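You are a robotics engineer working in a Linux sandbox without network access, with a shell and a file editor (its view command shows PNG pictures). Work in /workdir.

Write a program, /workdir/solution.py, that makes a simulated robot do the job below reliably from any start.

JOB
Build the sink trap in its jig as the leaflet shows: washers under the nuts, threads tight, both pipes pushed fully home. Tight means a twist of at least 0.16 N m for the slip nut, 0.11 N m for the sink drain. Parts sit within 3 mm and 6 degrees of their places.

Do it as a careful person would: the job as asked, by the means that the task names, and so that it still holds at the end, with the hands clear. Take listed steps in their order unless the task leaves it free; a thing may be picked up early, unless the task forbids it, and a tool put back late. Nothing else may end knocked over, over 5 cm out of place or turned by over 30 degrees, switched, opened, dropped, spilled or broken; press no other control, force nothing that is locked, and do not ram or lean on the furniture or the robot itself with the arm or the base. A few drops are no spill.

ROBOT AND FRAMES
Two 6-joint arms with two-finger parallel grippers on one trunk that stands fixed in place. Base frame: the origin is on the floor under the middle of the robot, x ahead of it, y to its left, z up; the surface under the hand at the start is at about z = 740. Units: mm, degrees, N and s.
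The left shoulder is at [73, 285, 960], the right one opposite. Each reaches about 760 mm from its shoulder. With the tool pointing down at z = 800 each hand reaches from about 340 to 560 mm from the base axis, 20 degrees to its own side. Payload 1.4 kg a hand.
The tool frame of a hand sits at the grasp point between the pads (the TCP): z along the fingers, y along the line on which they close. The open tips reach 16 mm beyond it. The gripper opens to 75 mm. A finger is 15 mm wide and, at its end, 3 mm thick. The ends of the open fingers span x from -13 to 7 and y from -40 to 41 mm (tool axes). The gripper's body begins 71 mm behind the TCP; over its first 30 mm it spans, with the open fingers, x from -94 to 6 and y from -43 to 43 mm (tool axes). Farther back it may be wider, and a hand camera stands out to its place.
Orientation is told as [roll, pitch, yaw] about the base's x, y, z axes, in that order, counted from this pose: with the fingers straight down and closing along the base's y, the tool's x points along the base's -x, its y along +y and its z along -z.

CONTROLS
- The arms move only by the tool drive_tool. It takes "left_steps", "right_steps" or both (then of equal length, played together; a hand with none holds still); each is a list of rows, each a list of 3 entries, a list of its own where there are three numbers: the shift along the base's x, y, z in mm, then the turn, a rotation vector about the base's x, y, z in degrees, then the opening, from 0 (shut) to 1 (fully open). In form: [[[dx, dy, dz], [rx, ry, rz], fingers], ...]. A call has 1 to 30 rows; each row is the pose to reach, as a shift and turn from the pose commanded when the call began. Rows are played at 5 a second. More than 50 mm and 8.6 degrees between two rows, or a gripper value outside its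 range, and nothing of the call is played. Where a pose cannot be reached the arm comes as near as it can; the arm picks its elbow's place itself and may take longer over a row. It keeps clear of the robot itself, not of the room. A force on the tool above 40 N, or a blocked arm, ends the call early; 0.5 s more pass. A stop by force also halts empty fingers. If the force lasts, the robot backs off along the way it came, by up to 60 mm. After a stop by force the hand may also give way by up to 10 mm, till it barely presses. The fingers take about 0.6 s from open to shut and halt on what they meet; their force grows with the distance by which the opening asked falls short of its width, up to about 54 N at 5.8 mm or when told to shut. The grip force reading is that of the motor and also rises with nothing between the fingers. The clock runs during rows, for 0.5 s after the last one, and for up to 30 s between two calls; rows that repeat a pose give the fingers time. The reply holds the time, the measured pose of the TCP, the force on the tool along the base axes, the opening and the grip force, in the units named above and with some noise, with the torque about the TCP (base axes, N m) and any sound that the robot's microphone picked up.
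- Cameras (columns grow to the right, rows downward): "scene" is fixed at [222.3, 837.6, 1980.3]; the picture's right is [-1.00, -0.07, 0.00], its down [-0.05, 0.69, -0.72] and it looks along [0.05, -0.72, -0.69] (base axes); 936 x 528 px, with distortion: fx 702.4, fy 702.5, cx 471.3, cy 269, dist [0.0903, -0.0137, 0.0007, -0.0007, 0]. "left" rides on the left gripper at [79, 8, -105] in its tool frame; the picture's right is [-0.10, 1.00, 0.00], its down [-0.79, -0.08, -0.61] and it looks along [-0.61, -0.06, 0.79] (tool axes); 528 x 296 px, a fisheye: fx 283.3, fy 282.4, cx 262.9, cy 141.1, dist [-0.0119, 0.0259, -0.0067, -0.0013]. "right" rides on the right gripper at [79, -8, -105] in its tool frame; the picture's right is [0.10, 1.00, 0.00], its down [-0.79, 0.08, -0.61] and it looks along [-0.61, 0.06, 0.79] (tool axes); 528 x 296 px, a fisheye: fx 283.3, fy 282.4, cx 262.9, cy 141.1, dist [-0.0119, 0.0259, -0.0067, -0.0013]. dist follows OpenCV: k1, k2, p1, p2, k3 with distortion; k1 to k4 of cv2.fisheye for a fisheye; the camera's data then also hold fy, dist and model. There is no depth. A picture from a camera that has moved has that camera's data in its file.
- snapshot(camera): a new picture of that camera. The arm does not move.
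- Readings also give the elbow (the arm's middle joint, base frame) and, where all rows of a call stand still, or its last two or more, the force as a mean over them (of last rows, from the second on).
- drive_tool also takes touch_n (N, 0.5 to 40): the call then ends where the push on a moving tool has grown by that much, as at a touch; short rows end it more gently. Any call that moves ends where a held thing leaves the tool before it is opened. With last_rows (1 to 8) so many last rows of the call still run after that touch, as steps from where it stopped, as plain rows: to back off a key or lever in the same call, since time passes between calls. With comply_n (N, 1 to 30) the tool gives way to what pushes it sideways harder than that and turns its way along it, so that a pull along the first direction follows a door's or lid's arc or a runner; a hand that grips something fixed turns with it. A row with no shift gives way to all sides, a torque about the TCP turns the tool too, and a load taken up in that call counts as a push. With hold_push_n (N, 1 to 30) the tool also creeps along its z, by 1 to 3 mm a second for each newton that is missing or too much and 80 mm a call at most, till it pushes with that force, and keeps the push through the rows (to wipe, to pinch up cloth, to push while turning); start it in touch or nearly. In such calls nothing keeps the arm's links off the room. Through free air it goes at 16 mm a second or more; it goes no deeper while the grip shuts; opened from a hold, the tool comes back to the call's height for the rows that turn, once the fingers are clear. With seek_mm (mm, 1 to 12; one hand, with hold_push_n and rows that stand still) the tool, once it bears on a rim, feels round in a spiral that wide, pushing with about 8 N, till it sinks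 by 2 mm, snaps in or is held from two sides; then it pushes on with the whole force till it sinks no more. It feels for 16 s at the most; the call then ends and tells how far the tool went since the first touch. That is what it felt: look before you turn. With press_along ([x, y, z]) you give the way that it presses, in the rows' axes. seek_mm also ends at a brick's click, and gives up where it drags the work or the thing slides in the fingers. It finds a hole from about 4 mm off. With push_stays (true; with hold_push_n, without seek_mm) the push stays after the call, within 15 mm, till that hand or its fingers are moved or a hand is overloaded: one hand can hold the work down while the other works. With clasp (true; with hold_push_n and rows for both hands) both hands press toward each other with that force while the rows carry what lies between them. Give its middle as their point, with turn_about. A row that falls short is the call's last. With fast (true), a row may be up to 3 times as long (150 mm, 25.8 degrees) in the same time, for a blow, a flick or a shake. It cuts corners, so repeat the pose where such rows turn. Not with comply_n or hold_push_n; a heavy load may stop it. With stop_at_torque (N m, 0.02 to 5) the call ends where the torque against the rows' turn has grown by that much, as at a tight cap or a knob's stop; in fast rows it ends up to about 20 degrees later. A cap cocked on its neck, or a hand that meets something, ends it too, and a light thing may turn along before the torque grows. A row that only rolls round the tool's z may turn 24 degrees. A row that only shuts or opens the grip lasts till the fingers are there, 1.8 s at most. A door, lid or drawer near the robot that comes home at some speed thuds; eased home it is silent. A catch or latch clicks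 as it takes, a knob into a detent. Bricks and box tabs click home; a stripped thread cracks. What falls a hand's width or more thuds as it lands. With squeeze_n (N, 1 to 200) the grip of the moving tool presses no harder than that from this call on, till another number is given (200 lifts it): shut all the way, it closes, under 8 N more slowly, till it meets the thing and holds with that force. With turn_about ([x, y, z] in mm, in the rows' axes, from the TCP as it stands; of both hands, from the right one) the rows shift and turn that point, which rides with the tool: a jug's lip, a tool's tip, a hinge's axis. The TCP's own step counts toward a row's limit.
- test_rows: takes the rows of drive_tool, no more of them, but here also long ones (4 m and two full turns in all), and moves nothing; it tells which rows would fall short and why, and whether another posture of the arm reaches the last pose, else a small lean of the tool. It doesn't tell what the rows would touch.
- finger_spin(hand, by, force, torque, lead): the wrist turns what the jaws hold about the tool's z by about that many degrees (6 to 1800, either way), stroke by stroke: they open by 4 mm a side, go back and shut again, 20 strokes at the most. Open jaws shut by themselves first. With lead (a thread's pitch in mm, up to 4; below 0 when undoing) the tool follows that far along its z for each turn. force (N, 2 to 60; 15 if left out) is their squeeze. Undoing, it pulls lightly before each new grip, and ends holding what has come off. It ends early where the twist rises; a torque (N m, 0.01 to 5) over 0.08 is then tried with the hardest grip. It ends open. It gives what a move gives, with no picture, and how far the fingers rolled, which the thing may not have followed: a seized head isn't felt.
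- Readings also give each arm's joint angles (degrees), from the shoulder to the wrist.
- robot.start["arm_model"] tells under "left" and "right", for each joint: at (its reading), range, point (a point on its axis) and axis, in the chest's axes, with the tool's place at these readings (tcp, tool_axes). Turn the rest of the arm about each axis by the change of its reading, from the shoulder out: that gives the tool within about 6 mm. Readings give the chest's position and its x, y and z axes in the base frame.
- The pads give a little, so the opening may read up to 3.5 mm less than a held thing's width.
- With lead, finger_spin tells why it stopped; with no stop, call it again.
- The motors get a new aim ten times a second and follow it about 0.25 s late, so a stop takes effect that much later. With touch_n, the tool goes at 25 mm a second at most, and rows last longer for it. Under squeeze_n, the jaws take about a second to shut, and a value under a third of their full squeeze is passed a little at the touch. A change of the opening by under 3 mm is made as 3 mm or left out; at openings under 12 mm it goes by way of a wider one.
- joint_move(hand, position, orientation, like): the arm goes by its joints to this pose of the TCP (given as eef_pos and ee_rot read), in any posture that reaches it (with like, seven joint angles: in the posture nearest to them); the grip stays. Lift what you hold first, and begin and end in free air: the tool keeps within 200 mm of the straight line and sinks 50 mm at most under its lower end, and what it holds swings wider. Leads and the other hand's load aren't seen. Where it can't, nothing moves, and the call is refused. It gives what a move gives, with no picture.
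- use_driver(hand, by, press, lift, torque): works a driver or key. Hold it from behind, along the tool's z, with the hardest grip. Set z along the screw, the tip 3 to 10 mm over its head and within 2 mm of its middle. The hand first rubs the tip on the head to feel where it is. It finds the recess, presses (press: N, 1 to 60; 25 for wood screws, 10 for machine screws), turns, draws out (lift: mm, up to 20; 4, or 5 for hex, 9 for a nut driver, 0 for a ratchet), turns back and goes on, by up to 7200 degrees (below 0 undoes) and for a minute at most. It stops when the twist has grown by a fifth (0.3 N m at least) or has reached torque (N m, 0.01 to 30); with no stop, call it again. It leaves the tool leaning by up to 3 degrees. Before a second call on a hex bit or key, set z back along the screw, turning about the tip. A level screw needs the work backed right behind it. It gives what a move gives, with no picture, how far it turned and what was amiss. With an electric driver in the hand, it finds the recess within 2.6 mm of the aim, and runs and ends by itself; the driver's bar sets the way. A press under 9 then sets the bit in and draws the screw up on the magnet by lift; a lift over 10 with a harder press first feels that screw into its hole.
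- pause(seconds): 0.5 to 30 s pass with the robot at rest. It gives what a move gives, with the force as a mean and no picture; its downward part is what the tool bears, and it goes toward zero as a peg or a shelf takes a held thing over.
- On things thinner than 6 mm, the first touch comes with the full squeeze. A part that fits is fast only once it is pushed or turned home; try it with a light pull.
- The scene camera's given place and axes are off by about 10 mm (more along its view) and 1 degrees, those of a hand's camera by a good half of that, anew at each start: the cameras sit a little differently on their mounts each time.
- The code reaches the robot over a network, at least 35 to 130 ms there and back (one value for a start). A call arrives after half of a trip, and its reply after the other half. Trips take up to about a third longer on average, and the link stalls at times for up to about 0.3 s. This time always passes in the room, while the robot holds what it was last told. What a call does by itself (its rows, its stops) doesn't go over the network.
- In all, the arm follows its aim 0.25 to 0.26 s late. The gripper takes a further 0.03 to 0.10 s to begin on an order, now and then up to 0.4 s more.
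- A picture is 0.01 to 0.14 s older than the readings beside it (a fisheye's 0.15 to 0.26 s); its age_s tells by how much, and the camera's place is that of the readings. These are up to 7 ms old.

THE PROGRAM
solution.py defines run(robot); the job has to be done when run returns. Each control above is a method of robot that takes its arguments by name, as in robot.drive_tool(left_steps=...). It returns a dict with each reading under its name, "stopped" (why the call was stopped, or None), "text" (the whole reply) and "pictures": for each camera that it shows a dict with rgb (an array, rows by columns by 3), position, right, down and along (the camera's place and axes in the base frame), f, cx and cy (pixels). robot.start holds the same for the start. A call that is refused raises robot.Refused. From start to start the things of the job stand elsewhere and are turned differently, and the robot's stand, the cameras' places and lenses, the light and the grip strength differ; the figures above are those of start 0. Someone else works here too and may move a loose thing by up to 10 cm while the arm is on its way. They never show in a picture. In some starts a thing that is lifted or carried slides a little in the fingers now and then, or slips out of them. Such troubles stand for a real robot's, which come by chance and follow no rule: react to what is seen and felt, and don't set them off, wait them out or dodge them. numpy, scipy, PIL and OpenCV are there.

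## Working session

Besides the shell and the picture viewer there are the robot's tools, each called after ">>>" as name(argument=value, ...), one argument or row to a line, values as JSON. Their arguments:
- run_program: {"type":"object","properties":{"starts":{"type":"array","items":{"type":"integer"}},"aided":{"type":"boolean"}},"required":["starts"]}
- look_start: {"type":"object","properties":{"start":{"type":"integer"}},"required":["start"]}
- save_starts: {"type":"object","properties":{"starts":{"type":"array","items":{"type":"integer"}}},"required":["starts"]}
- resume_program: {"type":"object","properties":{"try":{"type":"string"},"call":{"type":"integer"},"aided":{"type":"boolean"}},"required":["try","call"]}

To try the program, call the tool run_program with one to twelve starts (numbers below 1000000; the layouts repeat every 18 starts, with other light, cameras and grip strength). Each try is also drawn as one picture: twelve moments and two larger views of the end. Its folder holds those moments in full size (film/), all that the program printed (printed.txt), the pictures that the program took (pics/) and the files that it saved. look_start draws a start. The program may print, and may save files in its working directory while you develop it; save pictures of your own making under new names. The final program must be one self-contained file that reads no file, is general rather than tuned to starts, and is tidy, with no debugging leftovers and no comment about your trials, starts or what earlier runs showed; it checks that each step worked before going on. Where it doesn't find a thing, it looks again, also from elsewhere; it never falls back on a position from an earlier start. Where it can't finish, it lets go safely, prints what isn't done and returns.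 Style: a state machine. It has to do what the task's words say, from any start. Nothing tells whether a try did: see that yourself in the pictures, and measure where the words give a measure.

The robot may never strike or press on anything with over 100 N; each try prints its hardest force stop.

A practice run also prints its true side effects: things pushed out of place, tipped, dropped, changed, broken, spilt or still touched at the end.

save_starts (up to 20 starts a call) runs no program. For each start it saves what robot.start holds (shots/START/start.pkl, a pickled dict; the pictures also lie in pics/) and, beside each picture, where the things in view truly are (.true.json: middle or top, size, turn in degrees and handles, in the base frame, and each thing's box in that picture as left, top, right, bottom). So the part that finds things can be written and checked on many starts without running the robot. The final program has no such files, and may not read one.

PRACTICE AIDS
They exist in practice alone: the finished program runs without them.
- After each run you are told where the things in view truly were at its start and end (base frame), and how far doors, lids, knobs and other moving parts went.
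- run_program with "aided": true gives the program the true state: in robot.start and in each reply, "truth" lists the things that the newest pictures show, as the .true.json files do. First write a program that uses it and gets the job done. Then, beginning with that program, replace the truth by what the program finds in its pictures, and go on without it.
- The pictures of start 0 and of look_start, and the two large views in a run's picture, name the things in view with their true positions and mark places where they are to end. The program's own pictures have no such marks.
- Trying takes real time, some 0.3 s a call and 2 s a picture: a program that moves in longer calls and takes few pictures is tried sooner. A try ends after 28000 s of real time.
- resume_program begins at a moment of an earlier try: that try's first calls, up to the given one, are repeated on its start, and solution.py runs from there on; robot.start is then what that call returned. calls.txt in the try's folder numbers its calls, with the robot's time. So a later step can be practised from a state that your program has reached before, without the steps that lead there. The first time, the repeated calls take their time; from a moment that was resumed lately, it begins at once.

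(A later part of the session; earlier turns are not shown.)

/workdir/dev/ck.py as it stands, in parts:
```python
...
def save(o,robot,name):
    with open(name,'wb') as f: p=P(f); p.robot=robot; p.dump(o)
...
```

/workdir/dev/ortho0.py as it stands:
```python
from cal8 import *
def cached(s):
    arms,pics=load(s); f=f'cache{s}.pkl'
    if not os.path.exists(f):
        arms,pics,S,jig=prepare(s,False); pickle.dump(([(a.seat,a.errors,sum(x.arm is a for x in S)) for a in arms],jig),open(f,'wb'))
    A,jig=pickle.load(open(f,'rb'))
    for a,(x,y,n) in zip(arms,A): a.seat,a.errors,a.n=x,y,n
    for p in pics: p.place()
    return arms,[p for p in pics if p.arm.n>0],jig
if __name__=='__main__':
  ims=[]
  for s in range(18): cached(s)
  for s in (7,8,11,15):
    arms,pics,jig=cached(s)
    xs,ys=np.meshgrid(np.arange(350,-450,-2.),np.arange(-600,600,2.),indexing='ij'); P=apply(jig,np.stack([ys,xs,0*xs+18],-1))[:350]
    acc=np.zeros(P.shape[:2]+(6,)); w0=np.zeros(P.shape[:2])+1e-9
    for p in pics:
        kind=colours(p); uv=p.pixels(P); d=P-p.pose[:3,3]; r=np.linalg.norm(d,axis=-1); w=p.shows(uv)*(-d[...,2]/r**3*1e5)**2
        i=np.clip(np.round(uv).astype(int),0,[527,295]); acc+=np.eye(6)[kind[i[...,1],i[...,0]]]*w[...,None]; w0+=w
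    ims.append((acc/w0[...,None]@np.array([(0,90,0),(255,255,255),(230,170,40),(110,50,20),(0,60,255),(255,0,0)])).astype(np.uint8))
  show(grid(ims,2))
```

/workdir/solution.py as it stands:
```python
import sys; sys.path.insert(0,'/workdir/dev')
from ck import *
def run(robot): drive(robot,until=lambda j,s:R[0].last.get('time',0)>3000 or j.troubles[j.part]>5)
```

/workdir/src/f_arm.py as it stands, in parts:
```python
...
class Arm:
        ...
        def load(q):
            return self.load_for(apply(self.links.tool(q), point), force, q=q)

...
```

```bash
cd /workdir; for s in 27 31 33 43; do echo "== $s"; awk '/STATE/{on=($5=="flange"&&$3!="plan"&&$3!="handle")} on||/PLAN wall flange place/' runs/063_start$s/log.txt | grep -v "#watched\|#gauge\|advance" | sed 's/depth //; s/ cpu.*//; s/F \[.*\]//; s/  */ /g; s/ side / /; s/ tilt / t/; s/ roll / r/; s/look //' | cut -d' ' -f2- | cut -c1-90 | tr '\n' '|' | cut -c1-1100; echo; done
```

```text
== 27
PLAN wall flange place r z4 t59 j3=97 o17|STATE bring wall flange t=1563|-60.7 4.3 t1.8 r2.2|STATE slide_on wall flange t=1571|-46.3 1.3 t0.0 r2.3|-42.7 0.6 t1.2 r2.4|-34.2 0.7 t1.7 r2.4|-13.0 0.4 t0.7 r2.2|-0.3 0.9 t1.9 r2.0|-0.3 1.1 t1.9 r2.0|released 0.54 [ 2.2 -2.2 3. 0. -0. -0. ] flange 509 -394 896 y6 t86|STATE examine wall flange t=1602|EXAMINED wall flange -0.5 2.2 3.8 bend [-5.4 2. 0.4 1.4 4.8 0.3] flange 509 -394 896 y6 t8|STATE choose wall flange t=1616|

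== 31
PLAN wall flange place r z4 t62 j3=90 o17|STATE bring wall flange t=1447|-59.2 5.6 t1.2 r0.6|STATE slide_on wall flange t=1455|-47.9 1.2 t0.3 r0.7|-42.7 1.3 t0.7 r0.5|-45.7 2.6 t1.0 r0.5|-43.8 0.2 t0.6 r0.5|-42.7 1.1 t1.1 r0.3|-44.4 1.1 t1.5 r0.0|-43.4 0.8 t1.9 r-0.1|-43.7 0.7 t1.7 r-0.0|-43.1 1.3 t1.8 r-0.2|-43.4 2.3 t0.2 r-0.1|-43.4 0.5 t0.6 r-0.3|-43.0 0.3 t0.8 r-0.5|-43.0 0.8 t0.8 r-0.6|-43.5 0.7 t0.3 r-0.6|-43.3 0.8 t0.2 r-0.5|-43.1 1.0 t0.5 r-0.7|-42.9 0.9 t0.7 r-0.9|-43.5 0.5 t1.4 r-0.8|-42.8 1.0 t1.1 r-1.0|-43.3 0.1 t1.3 r-1.0|-42.5 1.1 t1.4 r-1.2|-42.8 0.7 t1.7 r-1.0|-43.4 0.3 t1.3 r-1.0|-42.4 1.4 t1.3 r-1.1|-43.2 1.2 t0.2 r-0.9|-42.9 0.4 t0.4 r-1.0|-42.8 1.6 t0.8 r-1.4|-43.2 1.5 t1.8 r-1.2|-43.8 1.2 t1.5 r-1.2|-44.0 0.5 t1.7 r-1.1|-42.6 2.3 t2.0 r-1.6|-42.5 6.4 t1.4 r-0.8|-44.1 2.8 t1.5 r-1.1|-43.9 1.5 t1.9 r-1.3|-42.3 3.1 t2.9 r-1.9|-43.4 0.8 t3.3 r-1.8|-43.9 2.0 t3.1 r-1.9|-43.6 1.3 t4.6 r-1.8|-41.3 2.8 t3.6 r-1.6|-44.6 3.5 t1.0 r-2.2|-43.5 0.4 t1.8 r-2.1|-42.7 0.4 t1.7 r-2.3|-42.6 2.1 t2.3 r-2.7|TROUBLE the wall flange does not go in|STATE recover wall flange t=1640|PLAN

== 33
PLAN wall flange place r z3 t65 j3=95 o17|STATE bring wall flange t=1656|-55.9 6.9 t0.8 r2.3|STATE slide_on wall flange t=1668|-49.0 1.2 t0.6 r2.3|-43.4 0.4 t1.1 r2.2|-40.6 1.2 t1.4 r2.2|-44.6 0.7 t1.1 r2.3|-41.1 1.3 t1.8 r1.8|-43.0 1.0 t1.9 r2.1|-42.8 0.4 t1.6 r2.1|-41.3 5.1 t3.4 r0.8|-42.3 1.4 t3.6 r1.3|-43.3 1.6 t3.1 r1.3|-44.3 0.2 t2.8 r1.3|-41.0 3.8 t4.9 r0.0|-43.2 1.6 t1.0 r0.4|-43.6 0.4 t1.2 r0.3|-41.8 2.3 t1.8 r-0.5|-42.6 2.3 t1.8 r0.2|-43.2 0.4 t1.0 r0.3|-41.8 1.7 t1.4 r-0.3|-41.4 1.9 t1.7 r0.3|-43.3 0.7 t1.2 r0.4|-32.5 2.1 t0.6 r1.2|-13.7 1.6 t1.0 r1.7|2.2 1.9 t0.6 r2.4|2.2 2.0 t0.7 r2.6|released 0.59 [-1.5 0.1 3.8 -1.2 3.1 0. ] flange 516 -188 901 y2 t87|STATE examine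 wall flange t=1801|EXAMINED wall flange 3.3 1.2 1.1 bend [-2.7 -1. -0.4 -1.1 2.9 0.1] flange 516 -188 901 y2 |STATE shift_flange wall flange t=1823|grasp 322.98 right 15.97 58 0|STATE examine wall flange t=1852|EXAMINED wall flange 2.4 1.4 2.6 bend [-3.8 -1.6 0. -1.4 4.2 -0. ] flange 514 -192 898 y2 |STATE shift_flange wall flange t=1865|grasp 315.01 right 15.93 58 0|STATE examine wall flange t=1896|EXAMINED 

== 43
PLAN wall flange place r z3 t81 j3=136 o17|STATE bring wall flange t=1541|-53.9 6.1 t1.8 r2.4|STATE slide_on wall flange t=1550|-48.2 0.6 t1.4 r2.6|-44.1 0.9 t1.5 r2.6|-43.1 0.2 t2.6 r2.5|-33.4 0.7 t3.2 r2.4|-12.8 1.1 t0.5 r2.3|-2.3 0.6 t0.8 r1.6|-2.4 0.7 t0.8 r1.5|released 0.99 [ 0.3 -1.6 -3. 2.3 1.4 0. ] flange 511 -94 897 y1 t86|STATE examine wall flange t=1588|EXAMINED wall flange -1.0 0.9 1.2 bend [-4.1 0.5 0.7 0.6 4. 0.2] flange 511 -94 897 y1 t86|STATE choose wall flange t=1606|
```

```bash
cd /workdir; python -c "
from PIL import Image
im=Image.open('runs/063_start43/film.png'); print(im.size)
w,h=im.size
im.crop((0,int(h*0.56),w,h)).resize((1400,int(1400*h*0.44/w))).save('dev/v.png')"; ls runs/063_start43/film
```

```text
(1280, 1000)
00_0s.png
01_53s.png
02_122s.png
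03_202s.png
04_325s.png
05_498s.png
06_755s.png
07_934s.png
08_1152s.png
09_1423s.png
10_1761s.png
11_2129s.png
```

View /workdir/dev/v.png

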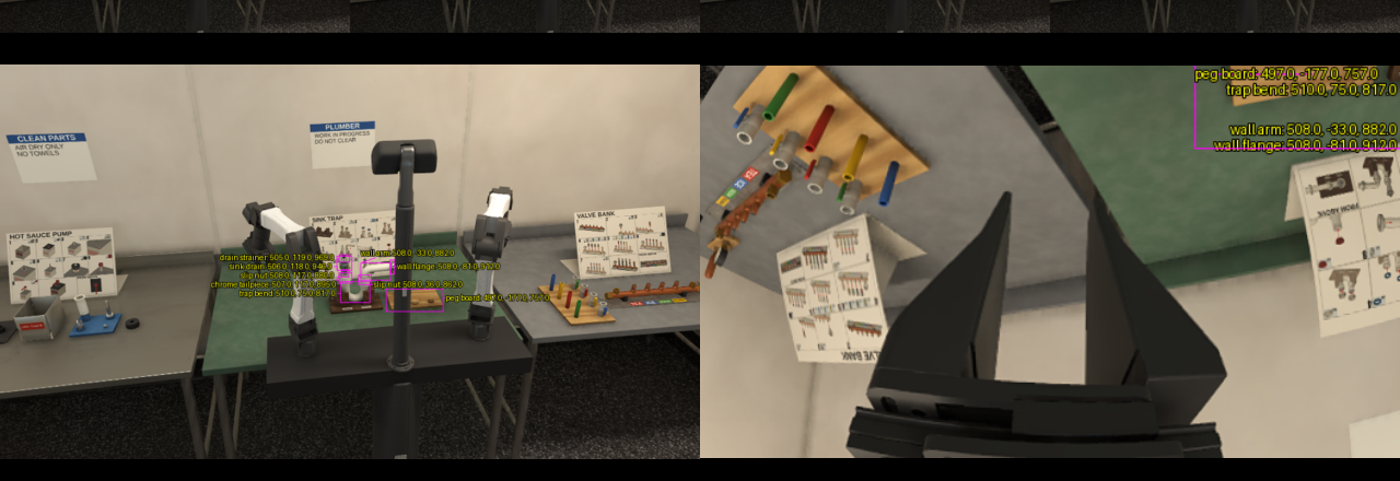

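```bash
cd /workdir; cat dev/leaf0.py | head -40; ls *.png dev/*.png notes* 2>/dev/null; ls
```

```text
from ortho0 import *
for s in (7,8,3,11):
    arms,pics,jig=cached(s)
    xs,ys=np.meshgrid(np.arange(-600,600,3.),np.arange(0,420,3.)); P=apply(jig,np.stack([xs,ys,0*xs],-1))
    acc=0;w0=1e-9
    for p in pics:
        kind,light=colours(p); uv=p.pixels(P); d=P-p.pose[:3,3]; r=np.linalg.norm(d,axis=-1); w=p.shows(uv)*(-d[...,2]/r**3*1e5)**2
        acc=acc+sample(np.where(kind==NEUTRAL,1,-1).astype(np.float32),uv)*w; w0=w0+w
    M=(acc/w0).astype(np.float32); best=(-9,)
    u,v=np.meshgrid(np.arange(-90,91)*3.,np.arange(-45,46)*3.)
    for yaw in range(-24,25,2):
        Q=apply(rot_z(-yaw),np.stack([u,v,0*u],-1)); ins=(abs(Q[...,0])<215)&(Q[...,1]>0)&(Q[...,1]<40); out=(abs(Q[...,0])<235)&(Q[...,1]>-30)&(Q[...,1]<30)&~ins
        R=cv2.filter2D(M,-1,(ins/ins.sum()-out/out.sum()).astype(np.float32),borderType=cv2.BORDER_CONSTANT); i=np.unravel_index(R.argmax(),R.shape)
        if R[i]>best[0]: best=(R[i],xs[i],ys[i],yaw)
    print(best); L=jig@shift(best[1],best[2],0)@rot_z(best[3]); ims=[]
    p=max(pics,key=lambda p:p.shows(p.pixels(apply(L@rot_x(-30),[(x,0,z) for x in(-215,-100,0,100,215) for z in (0,50,100,150,200)]))).sum())
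    sc=Picture(pickle.load(open(glob.glob(f'../runs/01[12]_start{s}/rec.pkl')[0],'rb'))[0][2]['pictures']['scene'])
    for q in (p,sc):
      it=[(q.pixels(apply(L@rot_x(-a),[(x,0,z) for x in(-215,215) for z in range(0,340,20)])),c) for a,c in((20,(255,0,0)),(30,(255,255,0)),(40,(0,0,255)))]
      ims.append(draw(q,it,1) if q is p else draw(q,it,1,box=(sc.pixels(apply(L,(0,0,120))),400,296)))
    globals().setdefault('A',[]).append(np.hstack(ims))
show(grid(A[:3],1))
dev/ov0.png
dev/ov1.png
dev/ov2.png
dev/v.png
bak
dev
pics
runs
shots
solution.py
src
start0
```

```bash
cd /workdir; python - <<'E'
import glob,cv2,numpy as np
out=[]
for f in glob.glob('runs/0[01]*/pics/*.png'):
    if 'scene' in f: continue
    im=cv2.imread(f,cv2.IMREAD_REDUCED_GRAYSCALE_2)
    if im is None: continue
    b=cv2.GaussianBlur(im,(0,0),4); e=np.abs(im.astype(float)-b)
    out.append((np.mean((b>110)&(cv2.GaussianBlur(e,(0,0),6)>9)),f))
for o in sorted(out)[::-1][:14]: print('%.2f %s'%o)
print(len(out))
E
```

```text
0.53 runs/012_start10/pics/027_right.png
0.46 runs/012_start10/pics/032_right.png
0.42 runs/014_start7/pics/120_left.png
0.42 runs/012_start12/pics/027_right.png
0.42 runs/012_start10/pics/037_right.png
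0.38 runs/012_start17/pics/023_right.png
0.38 runs/013_start11/pics/048_left.png
0.38 runs/014_start11/pics/099_right.png
0.38 runs/014_start17/pics/023_right.png
0.38 runs/003_start4/pics/011_left.png
0.38 runs/004_start9/pics/007_right.png
0.37 runs/013_start11/pics/043_left.png
0.37 runs/014_start11/pics/044_left.png
0.37 runs/014_start11/pics/059_left.png
980
```

```bash
cd /workdir; python - <<'E'
import cv2,numpy as np
fs=['runs/003_start4/pics/011_left.png','runs/004_start9/pics/007_right.png','runs/012_start10/pics/027_right.png','runs/014_start7/pics/120_left.png']
ims=[cv2.imread(f)[::-1,::-1] for f in fs]
cv2.imwrite('dev/v.png',np.vstack([np.hstack(ims[:2]),np.hstack(ims[2:])]))
E
ls runs/003_start4/pics runs/004_start9/pics | head -50 | tr '\n' ' '; cat runs/004_start9/solution.py | head -30
```

```text
runs/003_start4/pics: 000_left.json 000_left.png 000_right.json 000_right.png 000_scene.json 000_scene.png 002_left.json 002_left.png 004_left.json 004_left.png 007_left.json 007_left.png 009_left.json 009_left.png 011_left.json 011_left.png 013_left.json 013_left.png 016_left.json 016_left.png  runs/004_start9/pics: 000_left.json 000_left.png 000_right.json 000_right.png 000_scene.json 000_scene.png 007_right.json 007_right.png import sys; sys.path.insert(0,'/workdir/dev')
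from rob import *
def run(robot):
    a=Arm(robot,'right')
    a.go([500,-400,1000],rpy([0,-30,0]))
    for k,(z,dz) in enumerate(((955,30),(870,35),(790,55))):
        ys=[-390,-290,-190,-90][::1 if k%2==0 else -1]
        for y in ys:
            x=707-(y+235)*.09+(z+dz-740)*.3-45
            a.go([x,y,z+dz],rpy([0,-50 if k==0 else -45 if k==1 else -35,0]))
            a.snap()
    a.go([550,-100,980],rpy([0,-30,0]))
```

View /workdir/dev/v.png

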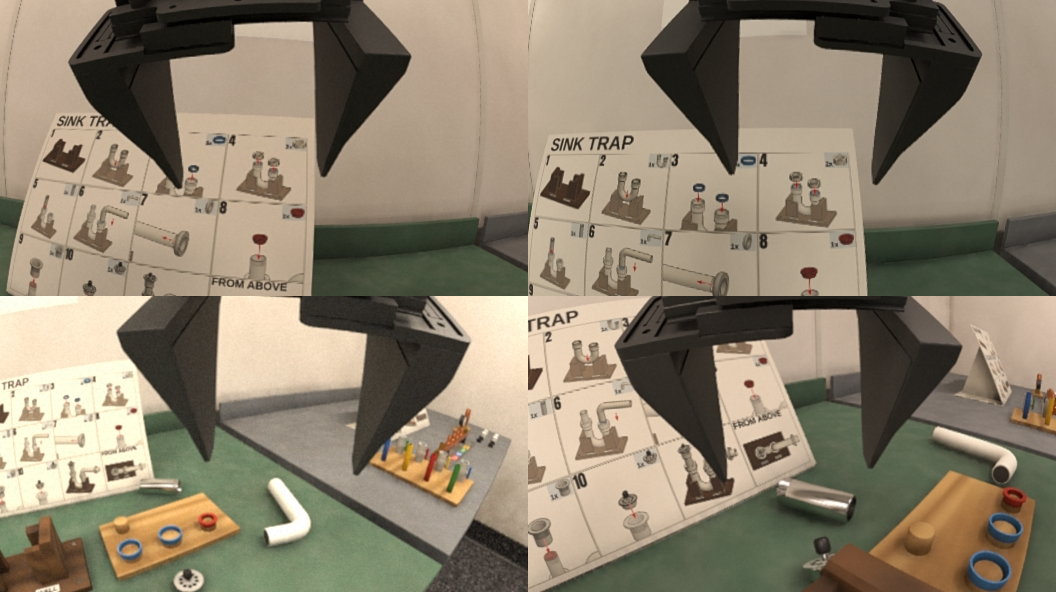

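```bash
cd /workdir; for d in runs/00[3-9]*; do echo $d $(ls $d/pics | grep -c png) $(grep -c snap $d/solution.py); done; ls runs/005*/pics/*.png | tr '\n' ' '
```

```text
runs/003_start4 10 2
runs/004_start9 4 1
runs/005_start9 15 1
runs/006_start4 51 2
runs/007_start4 62 2
runs/008_start4 6 1
runs/008_start5 6 1
runs/005_start9/pics/000_left.png runs/005_start9/pics/000_right.png runs/005_start9/pics/000_scene.png runs/005_start9/pics/007_right.png runs/005_start9/pics/012_right.png runs/005_start9/pics/016_right.png runs/005_start9/pics/021_right.png runs/005_start9/pics/025_right.png runs/005_start9/pics/030_right.png runs/005_start9/pics/035_right.png runs/005_start9/pics/039_right.png runs/005_start9/pics/044_right.png runs/005_start9/pics/048_right.png runs/005_start9/pics/053_right.png runs/005_start9/pics/058_right.png 
```

```bash
cd /workdir; python - <<'E'
import cv2,numpy as np
fs=['runs/005_start9/pics/%03d_right.png'%n for n in (44,48,53,58)]
ims=[cv2.imread(f)[::-1,::-1] for f in fs]
cv2.imwrite('dev/v.png',np.vstack([np.hstack(ims[:2]),np.hstack(ims[2:])]))
E
```

```text
(no output)
```

View /workdir/dev/v.png

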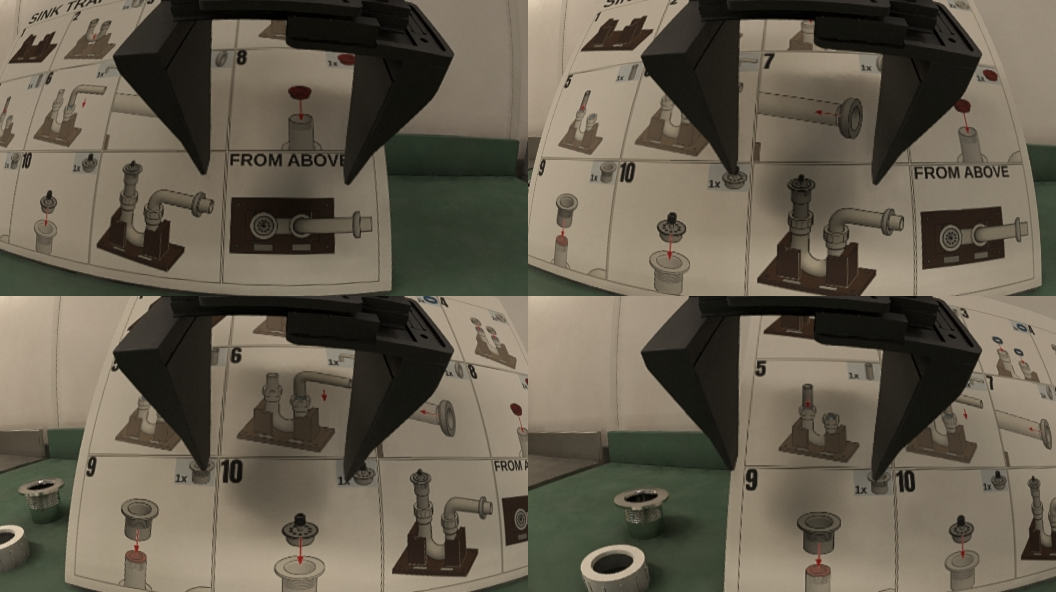

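```bash
cd /workdir/dev; cat > t1.py <<'E'
from core import *
d=json.load(open('../runs/005_start9/pics/044_right.json')); im=cv2.imread('../runs/005_start9/pics/044_right.png')
print(d)
K=np.array([[d.get('f',d.get('fx')),0,d['cx']],[0,d['fy'],d['cy']],[0,0,1]]); D=np.array(d['dist'][:4])
W,H=528,296
def ray(p): return cv2.fisheye.undistortPoints(np.array([[W-1-x,H-1-y] for x,y in p],float)[None],K,D)[0]
c=ray([(231,197.5),(333,198),(334.5,252.5),(229.5,252.5)])
S=3.6
P=np.array([(-110,60),(110,60),(110,-60),(-110,-60)],float)
Hm=cv2.getPerspectiveTransform(P.astype(np.float32),c.astype(np.float32))
xs,ys=np.meshgrid(np.arange(-125,215,1/S),np.arange(70,-70,-1/S))
n=cv2.perspectiveTransform(np.stack([xs,ys],-1).reshape(1,-1,2),Hm)
uv=cv2.fisheye.distortPoints(n,K,D).reshape(*xs.shape,2).astype(np.float32)
out=cv2.remap(im,uv[...,0],uv[...,1],cv2.INTER_LANCZOS4); out=np.clip(out*1.9,0,255).astype(np.uint8)
for x in range(-120,215,10): cv2.line(out,(int((x+125)*S),0),(int((x+125)*S),14 if x%50 else 30),(0,0,255),1)
cv2.imwrite('v.png',out)
g=cv2.cvtColor(cv2.remap(im,uv[...,0],uv[...,1],cv2.INTER_CUBIC),cv2.COLOR_BGR2GRAY).astype(float)
for y0,y1 in ((-8,8),(20,26),(-26,-20)):
    m=(ys[:,0]>y0)&(ys[:,0]<y1); pr=g[m].mean(0); k=(xs[0]>140)&(xs[0]<200)
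    print(y0,' '.join('%d:%d'%(x,v) for x,v in list(zip(xs[0][k],pr[k]))[::7]))
E
python t1.py
```

```text
{'position': [571.5, -410.9, 864.8], 'right': [-0.1799, 0.9815, -0.0655], 'down': [0.1896, 0.1, 0.9768], 'along': [0.9652, 0.1633, -0.2041], 'f': 283.3, 'cx': 262.9, 'cy': 141.1, 'fy': 282.4, 'dist': [-0.0119, 0.0259, -0.0067, -0.0013], 'model': 'fisheye', 'age_s': 0.185}
-8 140:92 142:92 144:93 146:95 148:98 149:68 151:46 153:51 155:70 157:78 159:81 161:85 163:87 165:72 167:64 169:82 171:97 173:98 175:98 177:97 179:97 181:97 183:98 184:98 186:98 188:100 190:99 192:89 194:78 196:92 198:112
20 140:109 142:110 144:110 146:111 148:112 149:107 151:83 153:46 155:50 157:52 159:64 161:74 163:77 165:74 167:77 169:95 171:113 173:118 175:115 177:115 179:115 181:116 183:116 184:116 186:115 188:117 190:117 192:118 194:117 196:116 198:116
-26 140:113 142:114 144:114 146:116 148:118 149:106 151:65 153:41 155:47 157:63 159:76 161:81 163:79 165:62 167:46 169:97 171:128 173:119 175:117 177:118 179:119 181:119 183:118 184:118 186:117 188:119 190:119 192:119 194:119 196:118 198:118
```

View /workdir/dev/v.png

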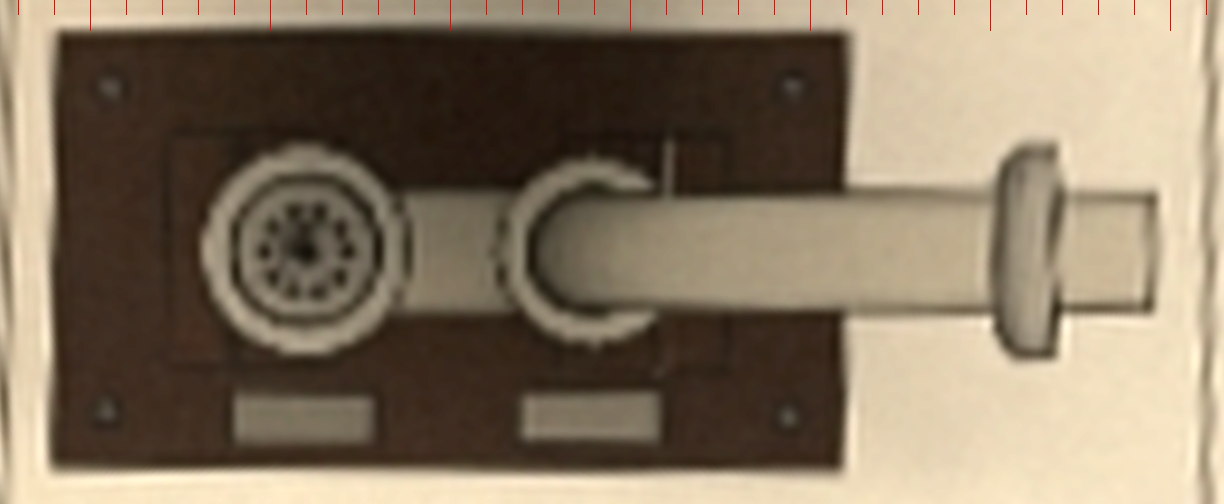

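```bash
cd /workdir/dev; cat > t1.py <<'E'
from core import *
def load(f):
    d=json.load(open(f+'.json')); im=cv2.imread(f+'.png')
    return im,np.array([[d['f'],0,d['cx']],[0,d['fy'],d['cy']],[0,0,1]]),np.array(d['dist'][:4])
W,H=528,296;S=3.6
P=np.array([(-110,60),(110,60),(110,-60),(-110,-60)],np.float32)
xs,ys=np.meshgrid(np.arange(-125,215,1/S),np.arange(70,-70,-1/S))
outs=[]
for f,cs in (('../runs/005_start9/pics/044_right',[(231,197.5),(333,198),(334.5,252.5),(229.5,252.5)]),('../runs/005_start9/pics/048_right',[(393.5,211),(472,207),(476,259),(395,269)])):
    im,K,D=load(f)
    c=cv2.fisheye.undistortPoints(np.array([[W-1-x,H-1-y] for x,y in cs],float)[None],K,D)[0]
    n=cv2.perspectiveTransform(np.stack([xs,ys],-1).reshape(1,-1,2),cv2.getPerspectiveTransform(P,c.astype(np.float32)))
    uv=cv2.fisheye.distortPoints(n,K,D).reshape(*xs.shape,2).astype(np.float32)
    g=cv2.cvtColor(cv2.remap(im,uv[...,0],uv[...,1],cv2.INTER_LANCZOS4),cv2.COLOR_BGR2GRAY).astype(np.float32)
    outs.append(g)
a,b=outs
M=np.eye(3,dtype=np.float32); _,M=cv2.findTransformECC(cv2.GaussianBlur(a,(0,0),3),cv2.GaussianBlur(b,(0,0),3),M,cv2.MOTION_HOMOGRAPHY,(3,200,1e-6))
b=cv2.warpPerspective(b,M,a.shape[::-1],flags=cv2.INTER_CUBIC|cv2.WARP_INVERSE_MAP)
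def edge(g,y0,y1,x0,x1,sign):
    pr=np.gradient(cv2.GaussianBlur(g[(ys[:,0]>y0)&(ys[:,0]<y1)].mean(0)[None],(0,0),1)[0])*sign; k=(xs[0]>x0)&(xs[0]<x1); return round(xs[0][k][pr[k].argmax()],1)
def vedge(g,x0,x1,y0,y1,sign):
    pr=np.gradient(g[:,(xs[0]>x0)&(xs[0]<x1)].mean(1))*sign; k=(ys[:,0]>y0)&(ys[:,0]<y1); return round(ys[k,0][pr[k].argmax()],1)
for g in (a,b):
    print('dome',edge(g,-10,10,145,155,-1),'flat',edge(g,19,27,163,175,1),edge(g,-27,-19,163,175,1),'end',edge(g,-12,12,190,202,1),'plate',edge(g,25,50,-120,-100,-1),edge(g,25,50,100,120,1),
      'drain',edge(g,-5,5,-75,-65,1),'pipe y',vedge(g,120,145,10,22,-1),vedge(g,120,145,-22,-10,1),'flange y',vedge(g,160,166,24,35,-1),vedge(g,160,166,-35,-24,1))
E
python t1.py; python - <<'E'
import json,glob
for f in glob.glob('/workdir/shots/28/pics/000_scene.true.json'):
    for t in json.load(open(f)):
        if 'wall' in t['name']: print(t)
E
```

```text
dome 149.7 flat 169.4 169.2 end 196.7 plate -110.3 110.3 drain -69.2 pipe y 18.3 -17.8 flange y 30.0 -29.7
dome 149.7 flat 170.6 168.6 end 197.5 plate -110.3 111.1 drain -67.8 pipe y 17.5 -17.2 flange y 31.4 -30.6Traceback (most recent call last):
  File "<stdin>", line 4, in <module>
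TypeError: string indices must be integers, not 'str'
```

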